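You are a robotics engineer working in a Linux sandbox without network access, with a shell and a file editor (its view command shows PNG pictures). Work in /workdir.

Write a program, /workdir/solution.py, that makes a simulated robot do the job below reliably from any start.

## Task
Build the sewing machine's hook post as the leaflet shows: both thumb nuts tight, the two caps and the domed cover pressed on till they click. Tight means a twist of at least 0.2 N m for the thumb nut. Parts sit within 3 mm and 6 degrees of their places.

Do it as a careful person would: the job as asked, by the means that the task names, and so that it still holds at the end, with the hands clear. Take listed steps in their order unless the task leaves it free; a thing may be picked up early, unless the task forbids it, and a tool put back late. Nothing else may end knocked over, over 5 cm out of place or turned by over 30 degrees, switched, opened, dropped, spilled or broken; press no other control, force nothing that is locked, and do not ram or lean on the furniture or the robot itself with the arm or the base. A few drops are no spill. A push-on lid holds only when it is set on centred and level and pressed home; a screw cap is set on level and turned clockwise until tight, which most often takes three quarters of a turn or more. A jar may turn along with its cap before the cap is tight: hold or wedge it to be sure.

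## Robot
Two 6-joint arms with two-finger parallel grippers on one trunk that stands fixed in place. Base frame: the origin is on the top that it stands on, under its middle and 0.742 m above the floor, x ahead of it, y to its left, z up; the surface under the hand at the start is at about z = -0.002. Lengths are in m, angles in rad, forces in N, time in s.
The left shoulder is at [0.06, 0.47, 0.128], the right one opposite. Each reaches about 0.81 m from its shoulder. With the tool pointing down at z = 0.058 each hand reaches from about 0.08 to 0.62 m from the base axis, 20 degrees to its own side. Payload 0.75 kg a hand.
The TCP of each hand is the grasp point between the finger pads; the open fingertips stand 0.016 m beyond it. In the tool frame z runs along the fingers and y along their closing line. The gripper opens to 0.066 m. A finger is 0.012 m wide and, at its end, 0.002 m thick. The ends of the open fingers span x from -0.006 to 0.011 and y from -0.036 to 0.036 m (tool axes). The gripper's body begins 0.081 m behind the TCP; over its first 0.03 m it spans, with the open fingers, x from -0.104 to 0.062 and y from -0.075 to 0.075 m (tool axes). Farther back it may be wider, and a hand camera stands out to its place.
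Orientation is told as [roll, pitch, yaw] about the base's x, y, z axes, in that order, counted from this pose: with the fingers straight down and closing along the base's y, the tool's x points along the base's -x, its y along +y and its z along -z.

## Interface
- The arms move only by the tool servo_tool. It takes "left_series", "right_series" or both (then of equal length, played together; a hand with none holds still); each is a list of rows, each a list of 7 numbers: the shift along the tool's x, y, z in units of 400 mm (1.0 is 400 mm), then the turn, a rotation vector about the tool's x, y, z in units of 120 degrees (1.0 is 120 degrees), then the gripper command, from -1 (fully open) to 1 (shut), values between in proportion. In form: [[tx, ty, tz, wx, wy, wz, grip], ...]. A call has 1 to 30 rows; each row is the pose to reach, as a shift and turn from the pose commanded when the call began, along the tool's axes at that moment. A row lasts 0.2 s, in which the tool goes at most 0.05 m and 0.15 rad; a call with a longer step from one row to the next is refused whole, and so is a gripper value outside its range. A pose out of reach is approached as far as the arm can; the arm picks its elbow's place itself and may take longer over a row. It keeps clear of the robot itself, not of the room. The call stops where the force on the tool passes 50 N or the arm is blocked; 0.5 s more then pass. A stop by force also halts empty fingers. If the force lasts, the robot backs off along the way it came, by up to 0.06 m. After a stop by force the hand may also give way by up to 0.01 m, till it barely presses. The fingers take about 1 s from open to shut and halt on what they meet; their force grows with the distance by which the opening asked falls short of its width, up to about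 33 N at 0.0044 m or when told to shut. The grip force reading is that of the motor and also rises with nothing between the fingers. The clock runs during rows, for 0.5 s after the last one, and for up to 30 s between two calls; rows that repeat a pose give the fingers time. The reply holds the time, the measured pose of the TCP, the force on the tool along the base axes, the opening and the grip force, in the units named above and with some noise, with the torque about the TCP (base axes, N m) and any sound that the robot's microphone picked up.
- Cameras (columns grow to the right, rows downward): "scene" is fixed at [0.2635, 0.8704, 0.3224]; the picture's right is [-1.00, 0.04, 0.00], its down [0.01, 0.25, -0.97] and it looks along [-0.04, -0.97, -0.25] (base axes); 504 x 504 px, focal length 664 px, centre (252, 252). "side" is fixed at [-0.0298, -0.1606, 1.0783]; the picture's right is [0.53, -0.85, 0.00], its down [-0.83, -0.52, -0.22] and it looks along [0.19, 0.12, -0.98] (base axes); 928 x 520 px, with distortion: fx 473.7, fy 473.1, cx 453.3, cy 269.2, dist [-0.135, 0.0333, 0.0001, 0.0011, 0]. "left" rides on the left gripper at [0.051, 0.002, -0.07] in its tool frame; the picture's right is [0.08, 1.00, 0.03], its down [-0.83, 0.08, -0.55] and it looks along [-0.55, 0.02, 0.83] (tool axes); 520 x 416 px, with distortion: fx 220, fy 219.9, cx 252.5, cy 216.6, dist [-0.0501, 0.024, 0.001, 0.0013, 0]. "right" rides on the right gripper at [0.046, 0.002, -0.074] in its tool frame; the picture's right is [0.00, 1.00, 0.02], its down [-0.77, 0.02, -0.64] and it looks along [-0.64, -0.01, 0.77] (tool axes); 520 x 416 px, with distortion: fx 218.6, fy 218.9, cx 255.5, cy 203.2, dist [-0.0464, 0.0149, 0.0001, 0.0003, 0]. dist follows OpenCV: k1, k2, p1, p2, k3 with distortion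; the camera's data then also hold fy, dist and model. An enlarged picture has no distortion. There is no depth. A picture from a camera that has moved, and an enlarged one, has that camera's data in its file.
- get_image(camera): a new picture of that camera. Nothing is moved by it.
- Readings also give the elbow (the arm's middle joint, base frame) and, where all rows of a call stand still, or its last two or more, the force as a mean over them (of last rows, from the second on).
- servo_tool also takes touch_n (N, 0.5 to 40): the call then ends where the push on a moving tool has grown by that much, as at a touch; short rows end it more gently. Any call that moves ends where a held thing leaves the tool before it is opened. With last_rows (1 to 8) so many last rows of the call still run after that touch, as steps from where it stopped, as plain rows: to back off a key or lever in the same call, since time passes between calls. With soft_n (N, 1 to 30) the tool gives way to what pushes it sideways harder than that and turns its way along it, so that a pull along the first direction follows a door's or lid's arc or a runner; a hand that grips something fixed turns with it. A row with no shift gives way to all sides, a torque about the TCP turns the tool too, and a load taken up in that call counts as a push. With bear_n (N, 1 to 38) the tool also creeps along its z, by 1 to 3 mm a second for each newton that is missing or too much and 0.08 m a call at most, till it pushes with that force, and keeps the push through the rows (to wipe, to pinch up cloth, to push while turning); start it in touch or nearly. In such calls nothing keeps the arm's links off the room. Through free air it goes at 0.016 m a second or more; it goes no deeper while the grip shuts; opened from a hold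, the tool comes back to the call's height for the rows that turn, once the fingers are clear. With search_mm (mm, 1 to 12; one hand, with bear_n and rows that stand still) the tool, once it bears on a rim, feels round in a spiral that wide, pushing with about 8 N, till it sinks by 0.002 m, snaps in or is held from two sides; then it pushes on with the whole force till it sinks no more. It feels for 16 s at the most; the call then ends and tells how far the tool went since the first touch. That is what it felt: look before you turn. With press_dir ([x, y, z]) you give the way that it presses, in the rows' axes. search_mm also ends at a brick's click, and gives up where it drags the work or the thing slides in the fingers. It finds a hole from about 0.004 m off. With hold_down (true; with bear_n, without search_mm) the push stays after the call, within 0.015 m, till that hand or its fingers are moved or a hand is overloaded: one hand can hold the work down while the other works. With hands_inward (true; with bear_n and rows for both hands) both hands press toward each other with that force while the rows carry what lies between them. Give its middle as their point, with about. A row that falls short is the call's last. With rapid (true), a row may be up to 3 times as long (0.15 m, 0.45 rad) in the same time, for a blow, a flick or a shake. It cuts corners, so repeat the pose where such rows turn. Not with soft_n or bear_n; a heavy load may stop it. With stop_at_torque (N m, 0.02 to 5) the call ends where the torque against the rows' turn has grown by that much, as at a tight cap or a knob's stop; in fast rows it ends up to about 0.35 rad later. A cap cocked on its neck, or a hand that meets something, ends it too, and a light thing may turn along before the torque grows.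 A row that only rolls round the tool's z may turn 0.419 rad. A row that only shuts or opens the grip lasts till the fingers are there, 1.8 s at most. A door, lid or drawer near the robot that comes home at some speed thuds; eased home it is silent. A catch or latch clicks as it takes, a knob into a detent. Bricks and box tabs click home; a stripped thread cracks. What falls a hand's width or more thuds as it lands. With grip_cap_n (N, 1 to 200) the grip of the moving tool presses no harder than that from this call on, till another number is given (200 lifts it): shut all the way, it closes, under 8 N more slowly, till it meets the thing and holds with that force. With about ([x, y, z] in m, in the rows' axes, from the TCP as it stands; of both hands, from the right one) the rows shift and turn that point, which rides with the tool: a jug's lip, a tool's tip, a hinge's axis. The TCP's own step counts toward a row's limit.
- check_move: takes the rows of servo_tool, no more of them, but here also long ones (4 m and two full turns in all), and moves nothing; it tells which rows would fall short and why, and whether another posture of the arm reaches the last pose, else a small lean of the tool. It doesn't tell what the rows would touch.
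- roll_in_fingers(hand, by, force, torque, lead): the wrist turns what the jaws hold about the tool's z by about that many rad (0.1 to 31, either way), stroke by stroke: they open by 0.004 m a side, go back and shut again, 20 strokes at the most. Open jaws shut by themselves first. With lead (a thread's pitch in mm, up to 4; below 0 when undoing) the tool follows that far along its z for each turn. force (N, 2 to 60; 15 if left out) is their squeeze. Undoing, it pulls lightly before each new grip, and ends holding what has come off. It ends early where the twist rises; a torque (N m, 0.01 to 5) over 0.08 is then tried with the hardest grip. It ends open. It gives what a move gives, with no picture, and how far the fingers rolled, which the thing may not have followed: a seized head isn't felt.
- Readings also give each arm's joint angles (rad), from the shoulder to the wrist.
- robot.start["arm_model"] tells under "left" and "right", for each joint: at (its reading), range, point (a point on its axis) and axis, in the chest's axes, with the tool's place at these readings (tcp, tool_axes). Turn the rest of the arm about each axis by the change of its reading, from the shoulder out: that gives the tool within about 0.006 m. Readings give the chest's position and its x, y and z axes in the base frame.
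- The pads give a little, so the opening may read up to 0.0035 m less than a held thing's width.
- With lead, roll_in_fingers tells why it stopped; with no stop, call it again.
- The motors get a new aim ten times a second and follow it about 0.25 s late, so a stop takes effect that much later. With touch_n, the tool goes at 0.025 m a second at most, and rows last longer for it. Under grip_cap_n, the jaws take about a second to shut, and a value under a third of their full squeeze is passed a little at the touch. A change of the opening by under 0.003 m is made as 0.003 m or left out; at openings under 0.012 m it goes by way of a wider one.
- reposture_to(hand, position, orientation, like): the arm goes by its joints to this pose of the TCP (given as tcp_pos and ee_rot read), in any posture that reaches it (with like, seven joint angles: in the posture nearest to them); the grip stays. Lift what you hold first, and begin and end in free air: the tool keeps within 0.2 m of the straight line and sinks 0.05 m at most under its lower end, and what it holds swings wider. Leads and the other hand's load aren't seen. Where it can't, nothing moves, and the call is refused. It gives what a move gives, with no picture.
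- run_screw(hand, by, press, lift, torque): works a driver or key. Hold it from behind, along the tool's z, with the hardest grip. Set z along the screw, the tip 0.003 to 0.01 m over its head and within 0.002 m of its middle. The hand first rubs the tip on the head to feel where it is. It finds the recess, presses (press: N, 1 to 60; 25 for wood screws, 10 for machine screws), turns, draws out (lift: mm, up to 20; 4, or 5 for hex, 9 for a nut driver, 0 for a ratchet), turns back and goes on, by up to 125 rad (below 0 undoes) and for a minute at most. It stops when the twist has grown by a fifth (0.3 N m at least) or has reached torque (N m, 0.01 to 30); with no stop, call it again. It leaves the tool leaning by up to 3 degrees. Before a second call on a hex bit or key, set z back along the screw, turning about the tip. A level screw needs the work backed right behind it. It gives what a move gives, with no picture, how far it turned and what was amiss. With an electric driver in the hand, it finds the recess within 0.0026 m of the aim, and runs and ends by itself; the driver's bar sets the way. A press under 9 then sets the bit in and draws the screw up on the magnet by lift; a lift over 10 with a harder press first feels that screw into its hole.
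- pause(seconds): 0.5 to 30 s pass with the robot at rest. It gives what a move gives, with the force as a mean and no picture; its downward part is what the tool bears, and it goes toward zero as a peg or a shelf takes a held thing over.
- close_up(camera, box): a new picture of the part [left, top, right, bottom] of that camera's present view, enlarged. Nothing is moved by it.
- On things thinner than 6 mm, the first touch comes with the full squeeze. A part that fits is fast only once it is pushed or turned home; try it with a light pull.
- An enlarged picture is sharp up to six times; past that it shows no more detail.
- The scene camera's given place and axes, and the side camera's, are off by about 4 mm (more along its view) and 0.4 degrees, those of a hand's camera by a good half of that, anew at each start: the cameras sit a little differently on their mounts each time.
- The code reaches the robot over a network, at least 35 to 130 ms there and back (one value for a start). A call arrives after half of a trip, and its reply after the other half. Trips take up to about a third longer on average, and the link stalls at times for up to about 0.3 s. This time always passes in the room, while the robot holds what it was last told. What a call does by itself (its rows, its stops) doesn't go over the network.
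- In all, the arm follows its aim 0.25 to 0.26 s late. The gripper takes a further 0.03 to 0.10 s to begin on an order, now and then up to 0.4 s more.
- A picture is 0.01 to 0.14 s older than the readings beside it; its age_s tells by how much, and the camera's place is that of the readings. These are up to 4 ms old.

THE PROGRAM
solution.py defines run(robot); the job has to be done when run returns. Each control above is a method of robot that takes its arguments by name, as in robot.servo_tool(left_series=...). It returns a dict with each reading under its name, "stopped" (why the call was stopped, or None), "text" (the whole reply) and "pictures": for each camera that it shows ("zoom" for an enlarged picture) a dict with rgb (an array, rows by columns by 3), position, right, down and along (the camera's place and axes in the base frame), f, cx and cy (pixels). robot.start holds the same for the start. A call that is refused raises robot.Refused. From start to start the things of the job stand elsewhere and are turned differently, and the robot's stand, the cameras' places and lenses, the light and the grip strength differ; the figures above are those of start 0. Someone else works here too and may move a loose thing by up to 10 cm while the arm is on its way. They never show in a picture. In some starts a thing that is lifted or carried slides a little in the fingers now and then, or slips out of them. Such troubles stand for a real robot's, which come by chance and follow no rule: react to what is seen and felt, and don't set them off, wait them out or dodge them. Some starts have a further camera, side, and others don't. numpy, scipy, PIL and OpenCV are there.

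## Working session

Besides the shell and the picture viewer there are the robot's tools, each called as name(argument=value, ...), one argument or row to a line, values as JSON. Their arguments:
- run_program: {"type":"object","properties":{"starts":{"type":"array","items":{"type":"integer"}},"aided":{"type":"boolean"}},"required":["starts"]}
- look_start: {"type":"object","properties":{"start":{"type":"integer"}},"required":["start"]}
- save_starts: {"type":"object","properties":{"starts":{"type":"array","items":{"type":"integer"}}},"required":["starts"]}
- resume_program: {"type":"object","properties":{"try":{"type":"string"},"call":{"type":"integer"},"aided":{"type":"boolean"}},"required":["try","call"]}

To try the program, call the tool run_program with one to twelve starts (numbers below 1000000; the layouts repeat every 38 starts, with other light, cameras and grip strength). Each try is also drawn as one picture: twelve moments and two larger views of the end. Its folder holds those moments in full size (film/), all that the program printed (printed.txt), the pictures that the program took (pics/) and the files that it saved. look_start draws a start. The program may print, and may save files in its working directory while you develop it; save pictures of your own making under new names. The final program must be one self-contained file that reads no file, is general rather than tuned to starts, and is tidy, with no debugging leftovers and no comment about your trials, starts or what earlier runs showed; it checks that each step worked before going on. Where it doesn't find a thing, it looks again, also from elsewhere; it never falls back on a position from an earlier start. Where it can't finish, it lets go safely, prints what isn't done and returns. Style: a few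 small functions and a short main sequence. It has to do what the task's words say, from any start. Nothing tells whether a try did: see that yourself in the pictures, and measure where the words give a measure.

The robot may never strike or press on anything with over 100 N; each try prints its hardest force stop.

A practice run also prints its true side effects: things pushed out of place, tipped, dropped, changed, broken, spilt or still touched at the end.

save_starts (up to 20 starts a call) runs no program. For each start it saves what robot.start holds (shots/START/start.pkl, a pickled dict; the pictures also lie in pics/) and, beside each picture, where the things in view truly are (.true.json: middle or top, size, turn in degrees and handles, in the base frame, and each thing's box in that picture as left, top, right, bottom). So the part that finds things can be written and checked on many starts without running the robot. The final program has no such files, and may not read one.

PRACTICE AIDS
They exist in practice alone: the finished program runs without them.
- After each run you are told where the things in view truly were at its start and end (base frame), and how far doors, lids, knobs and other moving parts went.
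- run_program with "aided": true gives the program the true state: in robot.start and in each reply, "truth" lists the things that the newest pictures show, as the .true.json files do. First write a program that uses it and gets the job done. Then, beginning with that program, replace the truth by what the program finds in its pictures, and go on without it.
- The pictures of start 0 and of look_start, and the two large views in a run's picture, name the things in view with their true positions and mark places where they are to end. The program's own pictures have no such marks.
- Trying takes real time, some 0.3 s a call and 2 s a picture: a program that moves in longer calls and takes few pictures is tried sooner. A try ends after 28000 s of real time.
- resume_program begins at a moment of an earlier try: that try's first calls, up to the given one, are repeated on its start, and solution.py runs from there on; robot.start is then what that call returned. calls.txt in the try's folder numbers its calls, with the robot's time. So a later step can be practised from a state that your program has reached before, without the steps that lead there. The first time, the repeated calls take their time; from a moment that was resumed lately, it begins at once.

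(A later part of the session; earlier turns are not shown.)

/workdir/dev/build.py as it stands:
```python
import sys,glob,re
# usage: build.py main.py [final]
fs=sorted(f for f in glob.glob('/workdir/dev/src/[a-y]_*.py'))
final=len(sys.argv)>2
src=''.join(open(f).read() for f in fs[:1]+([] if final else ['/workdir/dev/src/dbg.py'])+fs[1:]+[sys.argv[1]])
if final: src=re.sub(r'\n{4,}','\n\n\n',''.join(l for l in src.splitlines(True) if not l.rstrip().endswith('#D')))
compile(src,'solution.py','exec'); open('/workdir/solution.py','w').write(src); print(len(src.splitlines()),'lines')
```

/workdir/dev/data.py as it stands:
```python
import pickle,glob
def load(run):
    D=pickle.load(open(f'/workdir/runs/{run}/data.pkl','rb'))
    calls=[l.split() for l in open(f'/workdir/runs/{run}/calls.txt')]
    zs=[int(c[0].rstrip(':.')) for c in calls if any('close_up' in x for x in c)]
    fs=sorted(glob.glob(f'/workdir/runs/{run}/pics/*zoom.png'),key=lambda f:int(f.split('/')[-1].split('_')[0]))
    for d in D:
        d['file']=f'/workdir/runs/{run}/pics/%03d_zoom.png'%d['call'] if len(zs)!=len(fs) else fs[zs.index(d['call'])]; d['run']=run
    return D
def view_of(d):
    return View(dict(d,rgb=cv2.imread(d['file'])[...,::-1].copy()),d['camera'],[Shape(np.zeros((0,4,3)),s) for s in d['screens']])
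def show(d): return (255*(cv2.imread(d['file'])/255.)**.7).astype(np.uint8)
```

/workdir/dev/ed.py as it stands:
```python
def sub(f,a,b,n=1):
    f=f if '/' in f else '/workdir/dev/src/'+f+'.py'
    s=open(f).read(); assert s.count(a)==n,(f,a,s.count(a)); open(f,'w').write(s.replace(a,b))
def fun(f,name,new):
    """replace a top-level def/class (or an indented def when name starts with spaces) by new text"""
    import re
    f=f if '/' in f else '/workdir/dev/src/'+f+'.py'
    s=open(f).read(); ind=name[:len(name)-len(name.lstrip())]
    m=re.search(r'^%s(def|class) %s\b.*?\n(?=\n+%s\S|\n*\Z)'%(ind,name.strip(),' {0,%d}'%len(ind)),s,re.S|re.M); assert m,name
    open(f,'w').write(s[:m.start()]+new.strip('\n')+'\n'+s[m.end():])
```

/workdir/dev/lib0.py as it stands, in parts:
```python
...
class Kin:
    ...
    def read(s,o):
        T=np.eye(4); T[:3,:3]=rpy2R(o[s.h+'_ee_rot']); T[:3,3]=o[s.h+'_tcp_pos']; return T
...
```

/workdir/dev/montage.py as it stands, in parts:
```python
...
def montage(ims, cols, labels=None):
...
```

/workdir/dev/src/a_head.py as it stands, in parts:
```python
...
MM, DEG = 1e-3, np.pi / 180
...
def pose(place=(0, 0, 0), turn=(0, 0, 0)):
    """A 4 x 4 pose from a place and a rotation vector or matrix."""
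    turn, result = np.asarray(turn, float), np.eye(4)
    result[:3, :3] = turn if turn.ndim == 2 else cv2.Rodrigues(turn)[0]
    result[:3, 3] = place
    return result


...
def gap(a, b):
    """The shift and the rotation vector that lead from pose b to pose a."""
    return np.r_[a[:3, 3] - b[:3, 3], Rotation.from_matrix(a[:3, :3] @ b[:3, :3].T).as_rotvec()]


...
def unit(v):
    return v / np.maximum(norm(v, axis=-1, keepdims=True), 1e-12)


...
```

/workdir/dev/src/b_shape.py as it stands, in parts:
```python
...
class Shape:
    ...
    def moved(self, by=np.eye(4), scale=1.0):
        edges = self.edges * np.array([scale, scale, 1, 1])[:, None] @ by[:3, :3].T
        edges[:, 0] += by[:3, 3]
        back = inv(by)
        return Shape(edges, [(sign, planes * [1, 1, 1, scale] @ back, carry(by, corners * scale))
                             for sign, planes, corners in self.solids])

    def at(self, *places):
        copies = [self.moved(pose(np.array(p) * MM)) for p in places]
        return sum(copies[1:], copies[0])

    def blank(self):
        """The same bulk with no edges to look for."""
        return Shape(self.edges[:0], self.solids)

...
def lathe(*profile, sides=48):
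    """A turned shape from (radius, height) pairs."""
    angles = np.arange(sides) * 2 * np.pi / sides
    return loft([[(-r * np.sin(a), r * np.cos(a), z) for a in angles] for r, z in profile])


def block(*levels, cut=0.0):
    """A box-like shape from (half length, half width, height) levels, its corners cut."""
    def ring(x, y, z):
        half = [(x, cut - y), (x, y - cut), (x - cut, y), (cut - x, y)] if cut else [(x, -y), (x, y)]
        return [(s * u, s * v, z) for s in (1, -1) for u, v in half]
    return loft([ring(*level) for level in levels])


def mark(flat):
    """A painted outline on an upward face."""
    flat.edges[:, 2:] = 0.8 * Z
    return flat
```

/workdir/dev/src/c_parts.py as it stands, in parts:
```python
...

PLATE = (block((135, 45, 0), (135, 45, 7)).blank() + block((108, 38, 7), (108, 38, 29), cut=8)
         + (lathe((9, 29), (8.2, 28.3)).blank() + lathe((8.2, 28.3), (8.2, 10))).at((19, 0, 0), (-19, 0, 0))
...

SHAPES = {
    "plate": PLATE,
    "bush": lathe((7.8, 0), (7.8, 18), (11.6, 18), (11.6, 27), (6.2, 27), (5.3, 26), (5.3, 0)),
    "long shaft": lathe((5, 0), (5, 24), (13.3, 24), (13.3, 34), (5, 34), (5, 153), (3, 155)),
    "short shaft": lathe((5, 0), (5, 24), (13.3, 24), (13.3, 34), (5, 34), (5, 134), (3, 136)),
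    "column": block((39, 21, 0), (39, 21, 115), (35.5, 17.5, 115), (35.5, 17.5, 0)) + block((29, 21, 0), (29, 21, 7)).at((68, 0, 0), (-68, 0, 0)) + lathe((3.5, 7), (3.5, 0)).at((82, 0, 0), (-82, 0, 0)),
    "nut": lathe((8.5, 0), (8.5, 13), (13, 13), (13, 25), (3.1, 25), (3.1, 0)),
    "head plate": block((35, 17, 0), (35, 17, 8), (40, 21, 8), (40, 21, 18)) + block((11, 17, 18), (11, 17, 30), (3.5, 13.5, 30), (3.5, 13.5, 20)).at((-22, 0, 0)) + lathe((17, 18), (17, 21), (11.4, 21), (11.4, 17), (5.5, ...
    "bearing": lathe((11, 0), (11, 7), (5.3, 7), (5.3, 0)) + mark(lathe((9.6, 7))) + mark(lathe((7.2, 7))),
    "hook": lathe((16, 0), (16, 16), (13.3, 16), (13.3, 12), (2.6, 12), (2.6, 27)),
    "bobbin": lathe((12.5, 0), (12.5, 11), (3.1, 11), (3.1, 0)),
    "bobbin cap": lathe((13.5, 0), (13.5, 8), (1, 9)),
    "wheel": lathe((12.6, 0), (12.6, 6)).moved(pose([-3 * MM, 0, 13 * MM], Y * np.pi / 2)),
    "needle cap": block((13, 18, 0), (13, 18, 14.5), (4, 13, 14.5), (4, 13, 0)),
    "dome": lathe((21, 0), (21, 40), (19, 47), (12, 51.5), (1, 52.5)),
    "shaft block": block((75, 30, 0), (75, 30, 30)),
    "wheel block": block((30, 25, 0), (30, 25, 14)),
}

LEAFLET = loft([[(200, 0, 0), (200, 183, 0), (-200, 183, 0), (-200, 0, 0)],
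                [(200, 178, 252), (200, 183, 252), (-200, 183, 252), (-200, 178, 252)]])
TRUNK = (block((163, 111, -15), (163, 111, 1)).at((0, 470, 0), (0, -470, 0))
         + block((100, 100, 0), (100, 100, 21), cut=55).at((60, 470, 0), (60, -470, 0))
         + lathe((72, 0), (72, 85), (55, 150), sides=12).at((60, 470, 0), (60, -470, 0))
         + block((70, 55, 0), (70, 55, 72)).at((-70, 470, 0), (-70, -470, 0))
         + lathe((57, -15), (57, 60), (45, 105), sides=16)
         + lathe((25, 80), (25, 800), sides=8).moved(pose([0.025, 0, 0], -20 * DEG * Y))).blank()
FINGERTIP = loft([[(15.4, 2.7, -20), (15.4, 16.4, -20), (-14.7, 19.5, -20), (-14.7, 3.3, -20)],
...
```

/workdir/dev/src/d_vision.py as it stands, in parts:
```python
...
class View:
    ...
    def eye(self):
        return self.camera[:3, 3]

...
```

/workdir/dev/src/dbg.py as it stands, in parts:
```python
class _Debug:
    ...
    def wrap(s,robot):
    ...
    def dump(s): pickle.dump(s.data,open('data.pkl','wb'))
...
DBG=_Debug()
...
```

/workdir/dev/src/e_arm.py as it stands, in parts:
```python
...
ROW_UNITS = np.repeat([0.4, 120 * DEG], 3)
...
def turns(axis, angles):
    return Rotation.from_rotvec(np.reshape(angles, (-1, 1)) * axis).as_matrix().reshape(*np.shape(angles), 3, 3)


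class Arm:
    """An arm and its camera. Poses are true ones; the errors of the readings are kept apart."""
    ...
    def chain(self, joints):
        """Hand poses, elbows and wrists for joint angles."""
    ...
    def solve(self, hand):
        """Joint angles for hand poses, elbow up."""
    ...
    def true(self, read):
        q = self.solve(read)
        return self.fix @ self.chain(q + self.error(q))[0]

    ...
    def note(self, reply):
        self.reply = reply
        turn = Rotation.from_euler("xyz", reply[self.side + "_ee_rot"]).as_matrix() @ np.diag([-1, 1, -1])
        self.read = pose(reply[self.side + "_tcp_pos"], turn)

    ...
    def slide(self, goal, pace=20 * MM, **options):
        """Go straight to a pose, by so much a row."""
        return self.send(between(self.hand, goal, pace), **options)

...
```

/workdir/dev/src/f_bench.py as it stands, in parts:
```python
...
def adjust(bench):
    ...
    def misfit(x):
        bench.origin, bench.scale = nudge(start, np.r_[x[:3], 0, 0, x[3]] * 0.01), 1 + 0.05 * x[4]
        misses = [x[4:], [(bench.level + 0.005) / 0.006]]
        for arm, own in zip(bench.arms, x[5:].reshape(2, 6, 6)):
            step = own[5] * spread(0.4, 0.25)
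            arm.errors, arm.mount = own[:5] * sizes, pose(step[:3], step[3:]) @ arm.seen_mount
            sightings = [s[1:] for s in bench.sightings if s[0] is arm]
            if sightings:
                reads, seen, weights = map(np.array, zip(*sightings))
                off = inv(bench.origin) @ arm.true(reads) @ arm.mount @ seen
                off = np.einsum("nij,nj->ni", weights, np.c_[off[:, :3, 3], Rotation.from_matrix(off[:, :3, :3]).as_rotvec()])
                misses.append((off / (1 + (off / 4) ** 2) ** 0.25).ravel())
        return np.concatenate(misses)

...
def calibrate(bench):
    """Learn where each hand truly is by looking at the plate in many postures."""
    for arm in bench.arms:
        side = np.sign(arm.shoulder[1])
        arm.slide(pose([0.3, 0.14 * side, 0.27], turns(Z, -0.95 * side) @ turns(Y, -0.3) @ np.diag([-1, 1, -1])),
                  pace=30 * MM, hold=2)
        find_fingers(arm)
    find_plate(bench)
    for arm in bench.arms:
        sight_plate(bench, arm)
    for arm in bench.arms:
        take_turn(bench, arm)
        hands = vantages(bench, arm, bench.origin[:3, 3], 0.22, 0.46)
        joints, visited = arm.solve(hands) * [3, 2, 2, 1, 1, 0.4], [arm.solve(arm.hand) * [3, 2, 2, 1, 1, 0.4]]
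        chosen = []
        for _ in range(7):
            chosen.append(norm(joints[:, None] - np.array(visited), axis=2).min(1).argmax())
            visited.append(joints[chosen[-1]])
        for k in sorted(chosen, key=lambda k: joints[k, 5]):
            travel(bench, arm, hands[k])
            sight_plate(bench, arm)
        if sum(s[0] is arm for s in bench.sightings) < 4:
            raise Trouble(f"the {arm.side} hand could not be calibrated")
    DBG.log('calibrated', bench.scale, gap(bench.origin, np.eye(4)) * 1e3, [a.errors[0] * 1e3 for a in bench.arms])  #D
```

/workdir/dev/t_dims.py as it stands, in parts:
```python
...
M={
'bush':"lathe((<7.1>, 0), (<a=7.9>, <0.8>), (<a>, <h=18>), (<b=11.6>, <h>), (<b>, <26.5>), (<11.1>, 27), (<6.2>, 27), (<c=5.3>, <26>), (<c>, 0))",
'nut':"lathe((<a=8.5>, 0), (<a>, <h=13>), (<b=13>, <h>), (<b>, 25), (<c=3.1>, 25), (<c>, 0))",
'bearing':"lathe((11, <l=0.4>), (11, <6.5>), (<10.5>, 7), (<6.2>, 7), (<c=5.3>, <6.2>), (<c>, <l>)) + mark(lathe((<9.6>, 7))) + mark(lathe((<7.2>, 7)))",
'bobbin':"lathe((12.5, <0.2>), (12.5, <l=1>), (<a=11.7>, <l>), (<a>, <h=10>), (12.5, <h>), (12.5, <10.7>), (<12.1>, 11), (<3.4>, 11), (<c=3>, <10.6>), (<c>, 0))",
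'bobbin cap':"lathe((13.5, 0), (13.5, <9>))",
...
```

View /tmp/a.jpg

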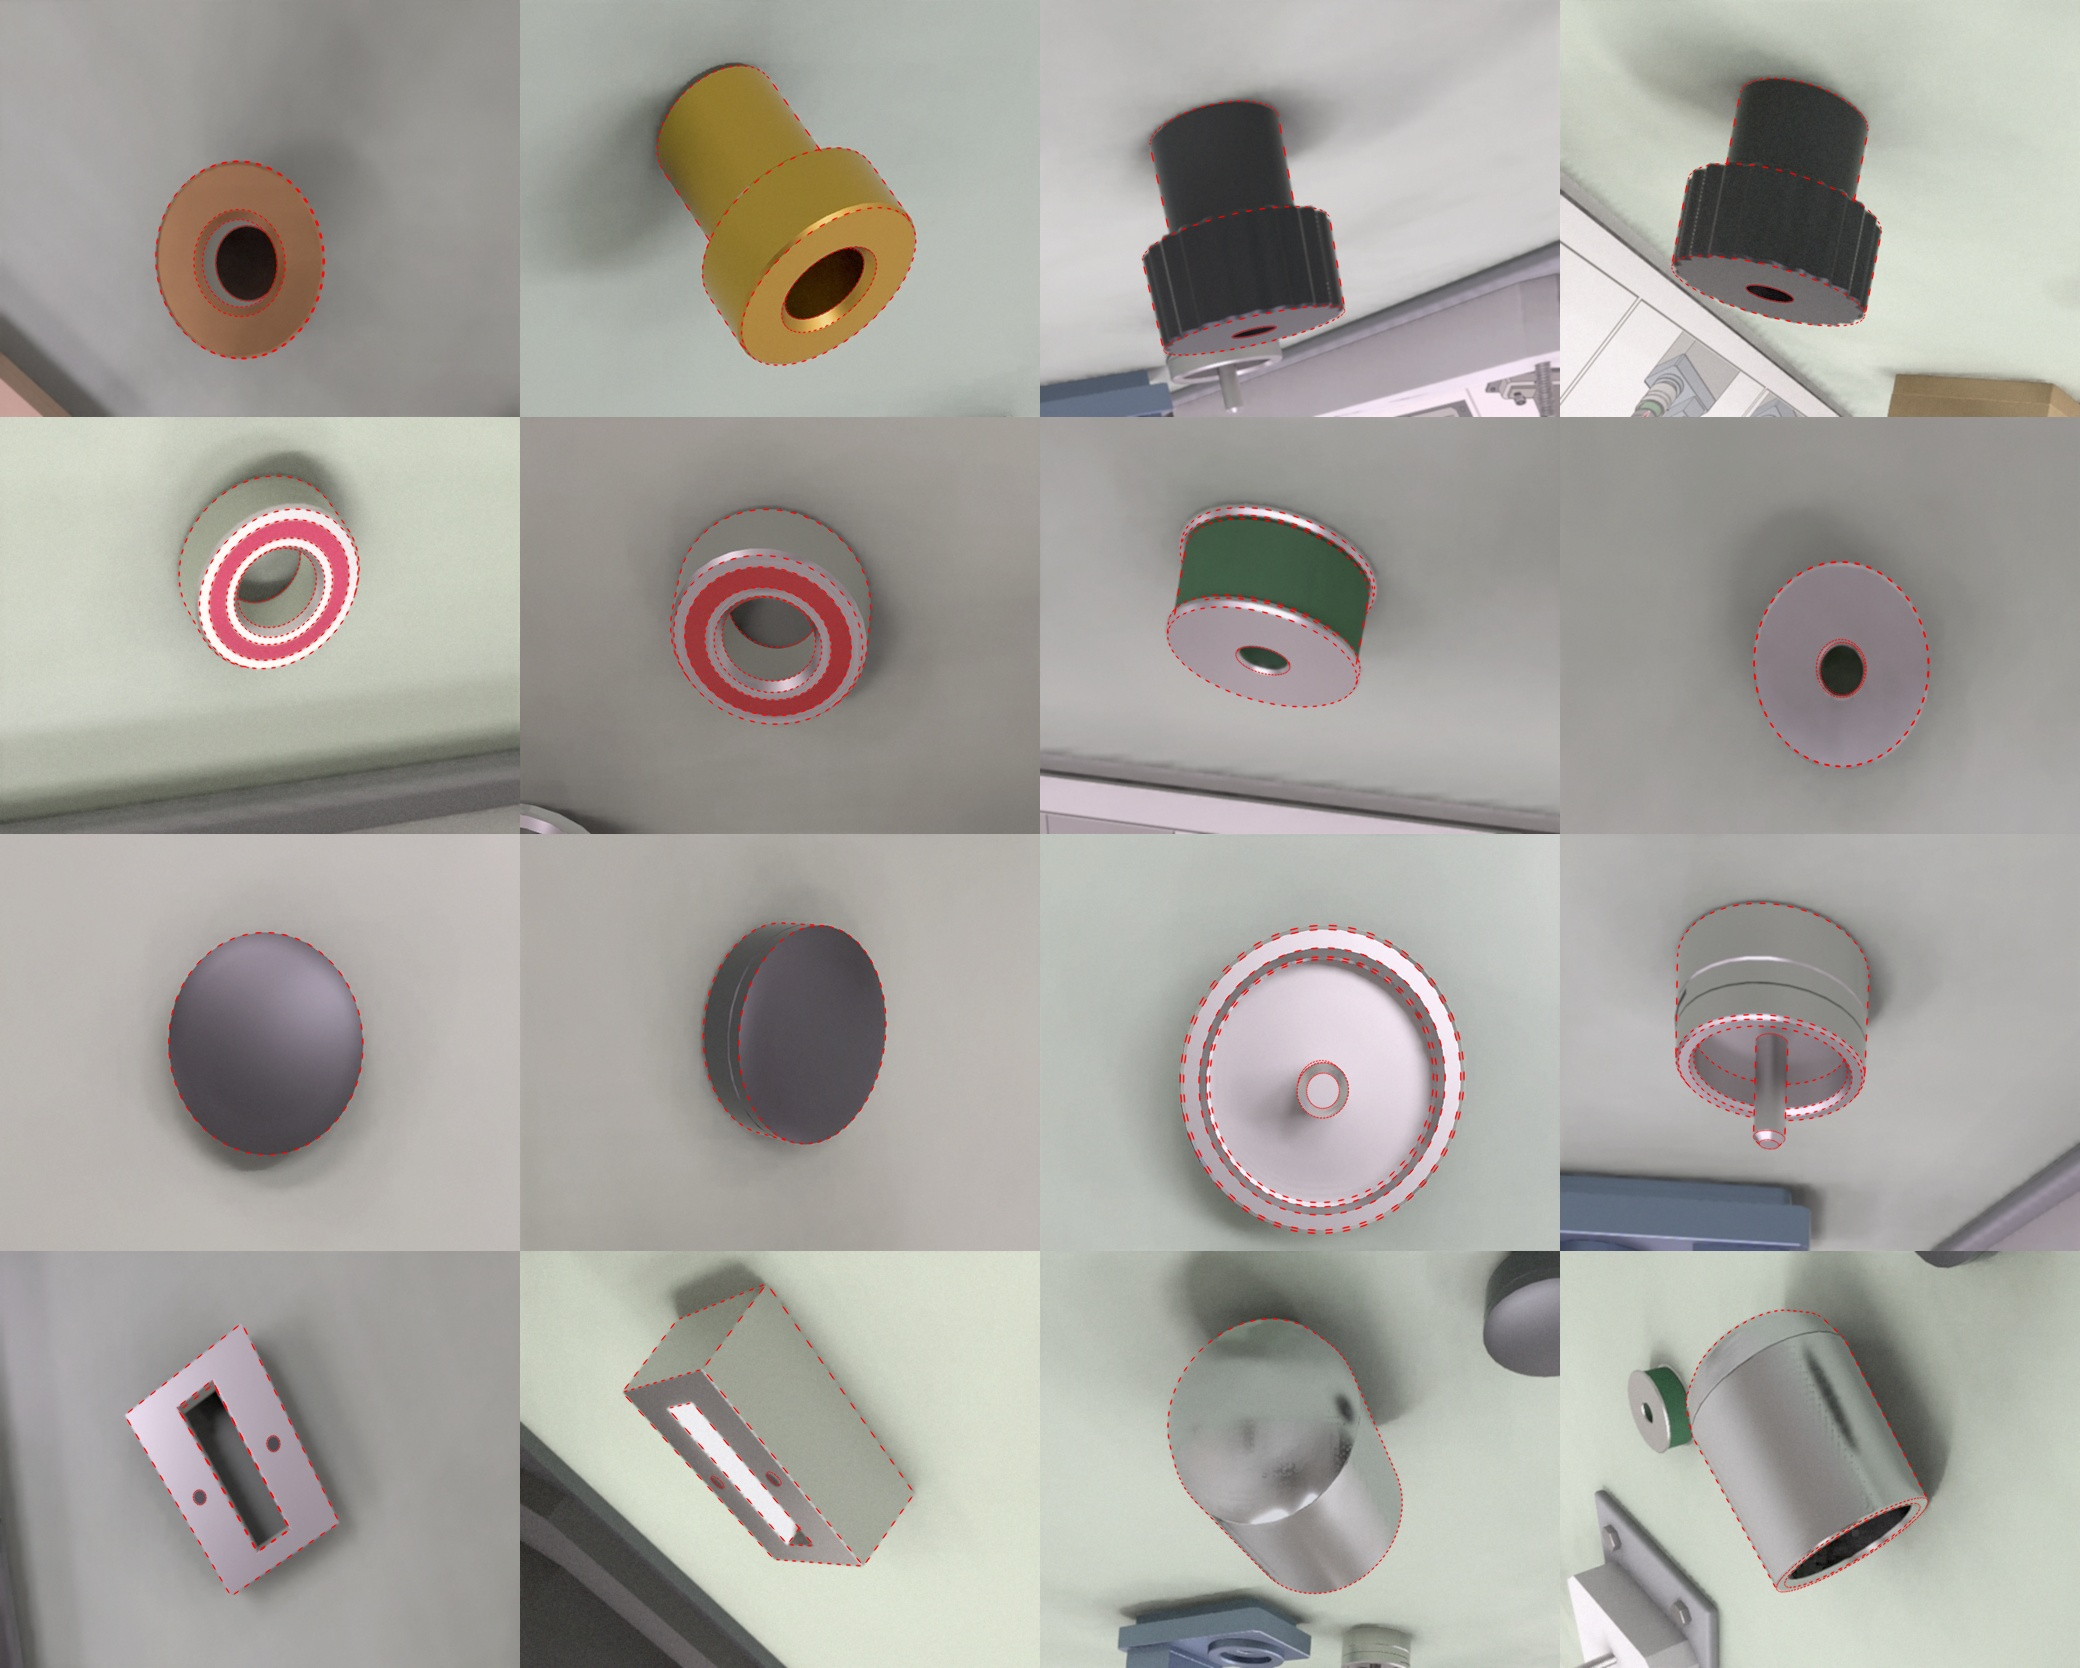

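```bash
cd /workdir; python3 - <<'E'
import json,glob,numpy as np,collections
np.set_printoptions(precision=2,suppress=True)
A=collections.defaultdict(list)
for s in range(38):
    T={}
    for f in glob.glob(f'/workdir/shots/{s}/pics/*.true.json'):
        d=json.load(open(f))
        for t in (d if isinstance(d,list) else d['things']): T[t['name']]=t
    sc=(T['post column']['size'][0]+T['long hook shaft']['size'][2]+T['short feed shaft']['size'][2])/(.194+.155+.136)
    for n,t in T.items(): A[n].append(np.array(t['size'])/sc*1e3)
for n,a in A.items(): print(n,np.mean(a,0),np.std(a,0))
E
```

```text
flanged bush [23.13 23.13 27.03] [0.32 0.32 0.29]
short feed shaft [ 27.03  27.03 136.19] [0.29 0.29 0.25]
long hook shaft [ 27.03  27.03 154.63] [0.29 0.29 0.24]
post column [194.18  42.07 115.1 ] [0.22 0.26 0.35]
head plate [80.05 42.07 30.02] [0.3  0.26 0.27]
ball bearing [22.06 22.06  7.01] [0.33 0.33 0.31]
rotary hook [32.04 32.04 27.03] [0.28 0.28 0.29]
green bobbin [25.14 25.14 11.05] [0.3 0.3 0.3]
feed wheel [ 5.98 26.11 26.11] [0.26 0.3  0.3 ]
thumb nut [27.03 27.03 25.14] [0.29 0.29 0.3 ]
bobbin cap [27.03 27.03  9.03] [0.29 0.29 0.32]
needle plate cap [26.11 36.05 14.49] [0.3  0.3  0.32]
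domed cover [41.62 41.62 52.6 ] [0.29 0.29 0.27]
leaflet [410.39 188.19 259.17] [25.54 11.79 15.96]
shaft block [150.04  60.01  30.1 ] [0.3  0.3  0.23]
slotted block [60.18 49.96 14.03] [0.27 0.29 0.27]
```

```bash
cd /workdir; cat > /tmp/M.py <<'E'
M.update({
'bush':"lathe((7, 0), (<a=7.95>, <0.9>), (<a>, <h=18>), (<b=11.5>, <h>), (<b>, 26.5), (<11.0>, 27), (<6.2>, 27), (<c=5.2>, <26>), (<c>, 0))",
'dome':"lathe((20.8, 0), (20.8, <40.5>), (<19>, 45.5), (<15>, 49), (<8.5>, 51.5), (0.3, 52.5), (0.3, 40), (<r=17>, 40), (<r>, <1.5>), (<18.5>, 0))",
'head plate':"block((<c1=34>, <16>, 0), (<s=35>, <s2=17>, 1), (<s>, <s2>, <a=6>)) + block((40, <w=21>, <a>), (40, <w>, <b=16>), cut=<2>) + block((<c=13>, <d=18>, <b>), (<c>, <d>, 30), (<4.5>, <14.6>, 30), (<e=3.5>, <f=13.6>, <29>), (<e>, <f>, <19>)).at((<-22>, 0, 0)) + lathe((<g=16.3>, <b>), (<g>, <h=20>), (<12.2>, <h>), (<i=11.4>, <19.2>), (<i>, <j=16>), (<k=5.5>, <j>), (<k>, 0)).at((<19>, 0, 0))",
'bobbin':"lathe((12.5, <0.2>), (12.5, <l=1>), (<a=11.9>, <l>), (<a>, <h=10>), (12.5, <h>), (<12.4>, 11), (<c=3.3>, 11), (<c>, 0))",
'bobbin cap':"lathe((13.5, <0.1>), (13.5, 8), (<6>, <8.8>), (0.3, 9))",
'column':"block((<a=39>, <b=21>, 0), (<a>, <b>, <t=115>), (<36.2>, <18.1>, <t>), (<c=35.2>, <d=17.1>, <114>), (<c>, <d>, 0)) + block((29, <b>, 0), (29, <b>, <h=7.5>)).at((<e=68>, 0, 0), (-<e>, 0, 0)) + lathe((<r=3.5>, <h>), (<r>, 0)).at((82, 0, 0), (-82, 0, 0))",
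})
E
python3 dev/t_dims.py bush dome 'head plate' bobbin 'bobbin cap' column; python3 - <<'E'
import cv2
a=cv2.imread('/tmp/a.jpg'); cv2.imwrite('/tmp/a.jpg',cv2.resize(a,None,fx=.8,fy=.8,interpolation=cv2.INTER_AREA))
E
```

```text
bush
quality [0.8  0.81 0.83 0.89] 11
lathe((7, 0), (7.97, 0.75), (7.97, 18.24), (11.5, 18.24), (11.5, 26.5), (11.38, 27), (6.2, 27), (5.11, 26), (5.11, 0))
dome
quality [0.45 0.58 0.71 0.89] 11
lathe((20.8, 0), (20.8, 40.05), (18.93, 45.5), (15.3, 49), (9.15, 51.5), (0.3, 52.5), (0.3, 40), (17.16, 40), (17.16, 1.18), (18.36, 0))
head plate
quality [0.74 0.77 0.78 0.86] 16
block((33.7, 15.84, 0), (35.31, 17.3, 1), (35.31, 17.3, 6.27)) + block((40, 20.88, 6.27), (40, 20.88, 16.01), cut=2.01) + block((13.02, 17.99, 16.01), (13.02, 17.99, 30), (4.47, 14.62, 30), (3.51, 13.67, 28.84), (3.51, 13.67, 18.95)).at((-22.06, 0, 0)) + lathe((16.33, 16.01), (16.33, 20.15), (12.19, 20.15), (11.39, 19.26), (11.39, 16.08), (5.59, 16.08), (5.59, 0)).at((19.12, 0, 0))
bobbin
quality [0.53 0.64 0.67 0.74] 8
lathe((12.5, 0.2), (12.5, 1.08), (11.88, 1.08), (11.88, 9.93), (12.5, 9.93), (12.4, 11), (3.42, 11), (3.42, 0))
bobbin cap
quality [0.77 0.82 0.87 0.96] 3
lathe((13.5, 0.06), (13.5, 8), (6, 8.8), (0.3, 9))
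column
quality [0.71 0.75 0.77 0.91] 12
block((38.77, 20.85, 0), (38.77, 20.85, 114.62), (34.92, 18.01, 114.62), (35.09, 17.03, 113.55), (35.09, 17.03, 0)) + block((29, 20.85, 0), (29, 20.85, 7.42)).at((68, 0, 0), (-68, 0, 0)) + lathe((3.41, 7.42), (3.41, 0)).at((82, 0, 0), (-82, 0, 0))
```

View /tmp/a.jpg

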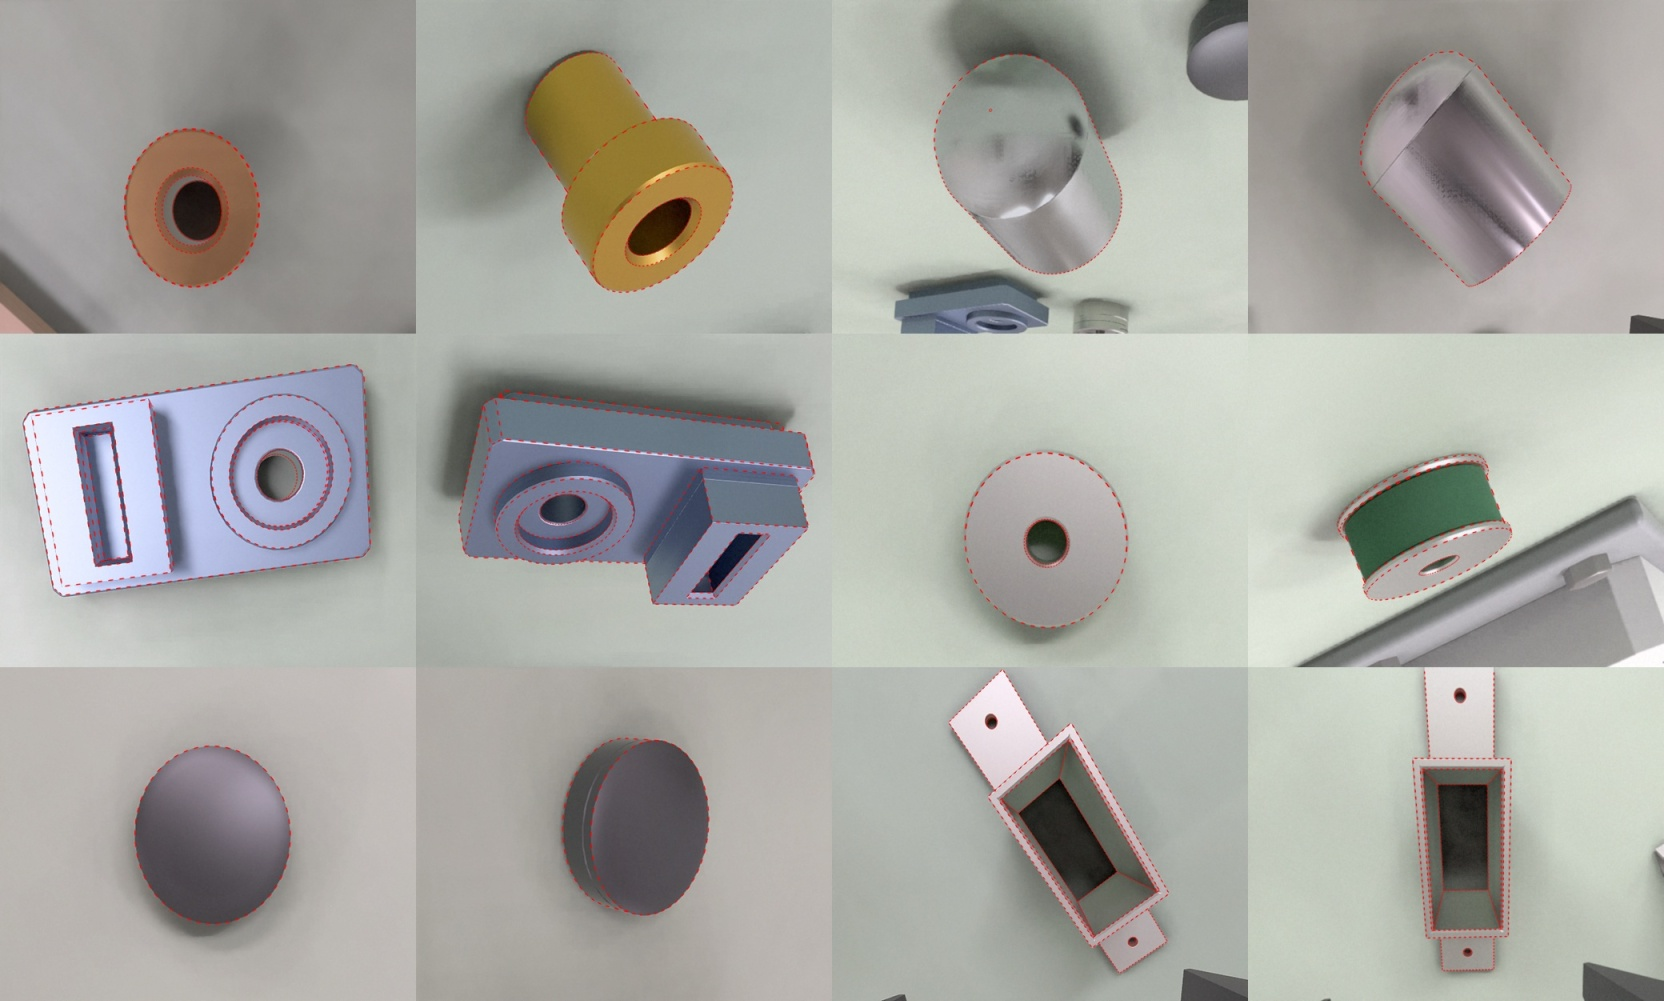

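```bash
cd /workdir; python3 - <<'E'
exec(open('dev/ed.py').read())
import re
s=open('dev/src/c_parts.py').read()
new='''SHAPES = {
    "plate": PLATE,
    "bush": lathe((7.1, 0), (7.95, 0.8), (7.95, 18), (11.5, 18), (11.5, 27), (6.2, 27), (5.15, 26), (5.15, 0)),
    "long shaft": shaft(154.5),
    "short shaft": shaft(136),
    "column": block((39, 21, 0), (39, 21, 115), (35.2, 17.2, 114.4), (35.2, 17.2, 0))
    + (block((29, 21, 0), (29, 21, 7.4)).at((68, 0, 0), (-68, 0, 0))
       + lathe((3.45, 7.4), (3.45, 0), sides=24).at((82, 0, 0), (-82, 0, 0))),
    "nut": lathe((9, 0), (9, 13), (13.3, 13), (13.3, 25), (3.3, 25), (3.3, 0)),
    "head plate": block((34.8, 16.8, 0), (34.8, 16.8, 6)).blank() + block((40, 21, 6), (40, 21, 16), cut=2)
    + block((13, 18, 16), (13, 18, 30), (4.5, 14.6, 30), (3.5, 13.6, 29), (3.5, 13.6, 19)).at((-22, 0, 0))
    + lathe((16.3, 16), (16.3, 20), (12.2, 20), (11.4, 19.2), (11.4, 16), (5.6, 16), (5.6, 0)).at((19, 0, 0)),
    "bearing": lathe((11, 0), (11, 6.5), (10.5, 7), (6.05, 7), (5.25, 6.1), (5.25, 0))
    + mark(lathe((9.3, 7))) + mark(lathe((7.1, 7))),
    "hook": lathe((16, 0), (16, 15.6), (15.6, 16), (13.85, 16), (13.05, 15.2), (13.05, 11))
    + lathe((2.7, 11), (2.7, 26), (1.7, 27), sides=24) + seam(16, 11),
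    "bobbin": lathe((12.5, 0), (12.5, 1.1), (11.9, 1.1), (11.9, 9.9), (12.5, 9.9), (12.4, 11), (3.4, 11), (3.4, 0)),
    "bobbin cap": lathe((13.5, 0), (13.5, 8)) + lathe((13.4, 8), (4, 9), sides=16).blank(),
    "wheel": (lathe((12.7, -3), (12.7, 3)) + HUB + HUB.moved(pose(turn=X * np.pi))).moved(pose(13 * MM * Z, Y * np.pi / 2)),
    "needle cap": block((13, 18, 0), (13, 18, 14.4), (3.95, 14, 14.4), (3.95, 14, 0))
    + mark(lathe((1.25, 14.4), sides=12)).at((8.5, 0, 0), (-8.5, 0, 0)),
    "dome": lathe((20.8, 0), (20.8, 40.5), (19, 45.5), (15.3, 49), (9.1, 51.5), (0.1, 52.5),
                  (0.1, 40), (17.1, 40), (17.1, 1.2), (18.35, 0)) + seam(20.8, 40.5),
    "shaft block": block((75, 30, 0), (75, 30, 30)),
    "wheel block": block((30, 25, 0), (30, 25, 14), (3.8, 14, 14), (3.8, 14, 6)),
}
'''
s=re.sub(r'SHAPES = \{.*?\n\}\n',lambda m:new,s,flags=re.S)
s=s.replace('PLATE = (block','''def shaft(length):
    return lathe((3, 0), (4.9, 2), (4.9, 24), (13.3, 24), (13.3, 34), (4.9, 34), (4.9, length - 2), (3, length), sides=32)


HUB = mark(lathe((2.9, 3), sides=16))
PLATE = (block''',1)
open('dev/src/c_parts.py','w').write(s)
sub('b_shape','''    return flat
''','''    return flat


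def seam(radius, height):
    """A line around a turned part."""
    ring = lathe((radius, height))
    ring.edges[:, 2:] = 0.8 * unit(ring.edges[:, :1] * [1, 1, 0])
    return ring
''')
sub('f_bench','''                off = inv(bench.origin) @ arm.true(reads)''','''                seen[:, :3, 3] *= bench.scale
                off = inv(bench.origin) @ arm.true(reads)''')
sub('f_bench','''pose([0.3, 0.14 * side, 0.27], turns(Z, -0.95 * side) @ turns(Y, -0.3) @ np.diag([-1, 1, -1]))''','''pose([0.27, 0.14 * side, 0.29], turns(X, -0.3 * side) @ turns(Y, -0.1) @ np.diag([-1, 1, -1]))''')
E
cat > /tmp/M.py <<'E'
M.update({'dome':"lathe((20.8, 0), (20.8, <40.5>), (19, 45.5), (15.3, 49), (9.1, 51.5), (0.3, 52.5), (0.3, 40), (<r=17>, 40), (<r>, <1.5>), (<18.5>, 0)) + seam(20.8,<41>)"})
E
python3 dev/t_dims.py dome
cat > dev/m_fric.py <<'E'
def run(robot):
    robot=DBG.wrap(robot); arm=Arm(robot,'left'); out=[]
    Arm(robot,'right').slide(pose([.26,-.4,.29],np.diag([-1,1,-1])),hold=1)
    for P in ([.3,.05,.24],[.25,.3,.21]):
        T=pose(P,turns(Z,-.9)@turns(Y,-.35)@np.diag([-1,1,-1])); arm.slide(T,hold=2)
        q0=arm.solve(arm.read); cmd=arm.chain(q0)[0]; rec=[]
        for v in [*np.arange(0,.04,.002),*np.arange(.04,-.04,-.002),*np.arange(-.04,.04,.004),*np.arange(.04,-.05,-.01)]:
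            new=arm.chain(q0+v*np.array([1,-1,1,2,2,2]))[0]
            arm.note(robot.servo_tool(left_series=[[*map(float,gap(inv(cmd)@new,np.eye(4))/ROW_UNITS),-1.]]*2)); cmd=new
            rec.append((v,arm.solve(arm.read)-q0,arm.reply['left_force'],arm.reply['left_ft_torque'],arm.reply['time_s']))
        J=np.array([gap(arm.chain(q0+1e-5*e)[0],arm.chain(q0)[0])/1e-5 for e in np.eye(6)]).T
        out.append((q0,J,rec))
    print(arm.reply['text'])
    pickle.dump(out,open('f.pkl','wb'))
E
python3 dev/build.py dev/m_fric.py
```

```text
dome
quality [0.34 0.54 0.7  0.86] 12
lathe((20.8, 0), (20.8, 39.95), (19, 45.5), (15.3, 49), (9.1, 51.5), (0.3, 52.5), (0.3, 40), (17.16, 40), (17.16, 1.18), (18.37, 0)) + seam(20.8,40.15)
859 lines
```

run_program(
  starts=[18,36],
  aided=true,
)

```text
start 18: the program ran to its end; ended at 181 s after 181 calls; force stops 0; side effects: none; picture: runs/010_start18/film.png
truly, at the start (base frame, m): flanged bush middle [0.273, 0.22, 0.007], turned 75.0 degrees; short feed shaft middle [0.358, 0.393, 0.067], turned -51.0 degrees; flanged bush middle [0.117, 0.285, 0.007], turned 34.0 degrees; long hook shaft middle [0.356, 0.313, 0.077], turned -101.0 degrees; post column middle [0.294, -0.285, 0.051], turned -64.0 degrees; head plate middle [0.134, -0.019, 0.008], turned -158.0 degrees; ball bearing middle [0.126, -0.115, -0.003], turned -93.0 degrees; rotary hook middle [0.127, 0.089, 0.007], turned 168.0 degrees; green bobbin middle [0.359, 0.16, -0.001], turned -38.0 degrees; feed wheel middle [0.206, 0.235, 0.012], turned 99.0 degrees; thumb nut middle [0.054, 0.178, 0.006], turned 31.0 degrees; thumb nut middle [0.024, 0.338, 0.006], turned 64.0 degrees; bobbin cap middle [0.161, -0.292, -0.002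], turned -14.0 degrees; needle plate cap middle [0.35, 0.076, 0.0], turned -143.0 degrees; domed cover middle [0.166, -0.175, 0.014], turned -36.0 degrees; shaft block middle [0.357, 0.353, 0.008], turned -91.0 degrees
truly, at the end (base frame, m): flanged bush middle [0.273, 0.22, 0.007], turned 75.0 degrees; short feed shaft middle [0.358, 0.393, 0.067], turned -51.0 degrees; flanged bush middle [0.117, 0.285, 0.007], turned 34.0 degrees; long hook shaft middle [0.356, 0.313, 0.077], turned -101.0 degrees; post column middle [0.294, -0.285, 0.051], turned -64.0 degrees; head plate middle [0.134, -0.019, 0.008], turned -158.0 degrees; ball bearing middle [0.126, -0.115, -0.003], turned -93.0 degrees; rotary hook middle [0.127, 0.089, 0.007], turned 168.0 degrees; green bobbin middle [0.359, 0.16, -0.001], turned -38.0 degrees; feed wheel middle [0.206, 0.235, 0.012], turned 99.0 degrees; thumb nut middle [0.054, 0.178, 0.006], turned 31.0 degrees; thumb nut middle [0.024, 0.338, 0.006], turned 64.0 degrees; bobbin cap middle [0.161, -0.292, -0.002], turned -14.0 degrees; needle plate cap middle [0.35, 0.076, 0.0], turned -143.0 degrees; domed cover middle [0.166, -0.175, 0.014], turned -36.0 degrees; slotted block middle [0.208, 0.235, 0.0], turned -81.0 degrees
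time_s: 180.6
left_tcp_pos: [0.2508, 0.2611, 0.2189]
left_ee_rot: [-0.11, -0.438, -0.803]
left_force: [-2.4, 3.2, -2.0]
left_ft_torque: [0.13, 0.16, -0.07]
left_width: 0.066
left_grip_force: 0.1
left_joint angles: [0.731, -0.529, 0.0, 2.162, 0.159, 1.086, -0.141]
left_elbow: [-0.0141, 0.537, 0.4171]
right_tcp_pos: [0.2611, -0.4022, 0.2887]
right_ee_rot: [0.009, -0.005, -0.003]
right_force: [4.4, 2.3, 2.4]
right_ft_torque: [-0.01, -0.13, -0.02]
right_width: 0.066
right_grip_force: 0.0
right_joint angles: [0.318, -0.466, 0.0, 1.817, 0.007, 1.785, 0.321]
right_elbow: [-0.0182, -0.4958, 0.423]
left joints allow a turn about the tool's z of: [2.793, -3.142]
chest position: [0.0, -0.0001, 0.128]
chest axes: [[1.0, 0.0, 0.0], [0.0, 1.0, 0.0], [0.0, 0.0, 1.0]]

start 36: the program ran to its end; ended at 185 s after 181 calls; force stops 0; side effects: none; picture: runs/010_start36/film.png
truly, at the start (base frame, m): flanged bush middle [0.379, 0.297, 0.003], turned 48.0 degrees; short feed shaft middle [0.276, -0.412, 0.059], turned -80.0 degrees; flanged bush middle [0.266, 0.325, 0.003], turned 160.0 degrees; long hook shaft middle [0.295, -0.34, 0.068], turned -81.0 degrees; post column middle [0.442, 0.168, 0.044], turned 75.0 degrees; head plate middle [0.156, -0.328, 0.004], turned -114.0 degrees; ball bearing middle [0.347, -0.241, -0.007], turned -49.0 degrees; rotary hook middle [0.396, -0.049, 0.003], turned 80.0 degrees; green bobbin middle [0.089, -0.009, -0.005], turned 36.0 degrees; feed wheel middle [0.368, -0.129, 0.008], turned 62.0 degrees; thumb nut middle [0.194, 0.063, 0.002], turned -83.0 degrees; thumb nut middle [0.505, 0.201, 0.002], turned 45.0 degrees; bobbin cap middle [0.218, -0.018, -0.006], turned 143.0 degrees; needle plate cap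 middle [0.446, 0.005, -0.003], turned 60.0 degrees; domed cover middle [0.114, -0.197, 0.01], turned -77.0 degrees; slotted block middle [0.37, -0.13, -0.003], turned -116.0 degrees
truly, at the end (base frame, m): flanged bush middle [0.379, 0.297, 0.003], turned 48.0 degrees; short feed shaft middle [0.276, -0.412, 0.059], turned -80.0 degrees; flanged bush middle [0.266, 0.325, 0.003], turned 160.0 degrees; long hook shaft middle [0.295, -0.34, 0.068], turned -81.0 degrees; post column middle [0.442, 0.168, 0.044], turned 75.0 degrees; head plate middle [0.156, -0.328, 0.004], turned -114.0 degrees; ball bearing middle [0.347, -0.241, -0.007], turned -49.0 degrees; rotary hook middle [0.396, -0.049, 0.003], turned 80.0 degrees; green bobbin middle [0.089, -0.009, -0.005], turned 36.0 degrees; feed wheel middle [0.368, -0.129, 0.008], turned 62.0 degrees; thumb nut middle [0.194, 0.063, 0.002], turned -83.0 degrees; bobbin cap middle [0.218, -0.018, -0.006], turned 143.0 degrees; needle plate cap middle [0.446, 0.005, -0.003], turned 60.0 degrees; domed cover middle [0.114, -0.197, 0.01], turned -77.0 degrees; shaft block middle [0.286, -0.376, 0.004], turned -105.0 degrees; slotted block middle [0.37, -0.13, -0.003], turned -116.0 degrees
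time_s: 184.7
left_tcp_pos: [0.2513, 0.2647, 0.2166]
left_ee_rot: [-0.113, -0.444, -0.806]
left_force: [-2.2, 3.3, -2.9]
left_ft_torque: [0.11, 0.11, -0.05]
left_width: 0.066
left_grip_force: 0.0
left_joint angles: [0.712, -0.539, 0.0, 2.178, 0.175, 1.079, -0.171]
left_elbow: [-0.018, 0.537, 0.4159]
right_tcp_pos: [0.2615, -0.3997, 0.2905]
right_ee_rot: [0.011, -0.003, 0.002]
right_force: [4.3, 1.6, 3.0]
right_ft_torque: [0.02, -0.21, -0.06]
right_width: 0.066
right_grip_force: 0.1
right_joint angles: [0.328, -0.461, 0.0, 1.806, 0.009, 1.789, 0.326]
right_elbow: [-0.016, -0.496, 0.4229]
left joints allow a turn about the tool's z of: [2.793, -3.142]
chest position: [0.0, -0.0, 0.1281]
chest axes: [[1.0, 0.0, 0.0], [0.0, 1.0, 0.0], [0.0, 0.0, 1.0]]
```

```bash
cd /workdir; cat > dev/plot.py <<'E'
import cv2,numpy as np
def plot(series,title='',W=300,H=220):
    im=np.full((H,W,3),255,np.uint8); A=np.concatenate([np.c_[x,y] for x,y in series]); lo,hi=A.min(0),A.max(0)
    for (x,y),c in zip(series,[(200,0,0),(0,0,220),(0,150,0),(0,0,0)]):
        p=((np.c_[x,y]-lo)/(hi-lo+1e-12)*[W-20,-(H-30)]+[10,H-8]).astype(np.int32); cv2.polylines(im,[p],False,c,1,cv2.LINE_AA)
        for u in p: cv2.circle(im,tuple(map(int,u)),1,c,-1)
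    cv2.putText(im,'%s x[%.3g,%.3g] y[%.3g,%.3g]'%(title,lo[0],hi[0],lo[1],hi[1]),(2,12),0,.4,(0,0,0)); return im
E
cat runs/010_start18/printed.txt; python3 - <<'E'
import sys,pickle; sys.path.insert(0,'/workdir/dev')
from plot import *; from montage import montage
ims=[]
for s in (18,36):
    for k,(q0,J,rec) in enumerate(pickle.load(open(f'/workdir/runs/010_start{s}/f.pkl','rb'))):
        v=np.array([r[0] for r in rec])[:,None]*[1,-1,1,2,2,2]*1e3; q=np.array([r[1] for r in rec])*1e3; tau=np.array([np.r_[r[2],r[3]] for r in rec])@J
        ims+=[plot([(v[:,j],q[:,j])],f'{s} q{j}') for j in range(6)]
        if k==0: ims+=[plot([(v[:,j]-q[:,j],tau[:,j])],f'tau{j}') for j in range(6)]
        print(s,[round(np.polyfit((v-q)[:,j]/1e3,tau[:,j],1)[0],1) for j in range(6)],np.ptp(v-q,axis=0).round(1))
cv2.imwrite('/tmp/a.png',montage(ims,6))
E
```

```text
time_s: 180.6
left_tcp_pos: [0.2508, 0.2611, 0.2189]
left_ee_rot: [-0.11, -0.438, -0.803]
left_force: [-2.4, 3.2, -2.0]
left_ft_torque: [0.13, 0.16, -0.07]
left_width: 0.066
left_grip_force: 0.1
left_joint angles: [0.731, -0.529, 0.0, 2.162, 0.159, 1.086, -0.141]
left_elbow: [-0.0141, 0.537, 0.4171]
right_tcp_pos: [0.2611, -0.4022, 0.2887]
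right_ee_rot: [0.009, -0.005, -0.003]
right_force: [4.4, 2.3, 2.4]
right_ft_torque: [-0.01, -0.13, -0.02]
right_width: 0.066
right_grip_force: 0.0
right_joint angles: [0.318, -0.466, 0.0, 1.817, 0.007, 1.785, 0.321]
right_elbow: [-0.0182, -0.4958, 0.423]
left joints allow a turn about the tool's z of: [2.793, -3.142]
chest position: [0.0, -0.0001, 0.128]
chest axes: [[1.0, 0.0, 0.0], [0.0, 1.0, 0.0], [0.0, 0.0, 1.0]]
18 [np.float64(-30.9), np.float64(0.7), np.float64(-244.8), np.float64(-13.1), np.float64(-270.2), np.float64(-3.6)] [12.3 38.  28.3 15.3 18.6 22.6]
18 [np.float64(12.7), np.float64(62.1), np.float64(-265.5), np.float64(-25.2), np.float64(-168.0), np.float64(-1.6)] [15.1 16.7 20.2 17.5 23.7 23.2]
36 [np.float64(-36.5), np.float64(31.5), np.float64(-398.7), np.float64(-7.8), np.float64(-277.7), np.float64(-5.5)] [10.2 27.7 20.9 17.2 23.1 19.5]
36 [np.float64(9.9), np.float64(69.7), np.float64(-244.9), np.float64(-26.9), np.float64(-252.0), np.float64(-2.2)] [15.5 13.6 18.9 18.8 15.5 22.5]
```

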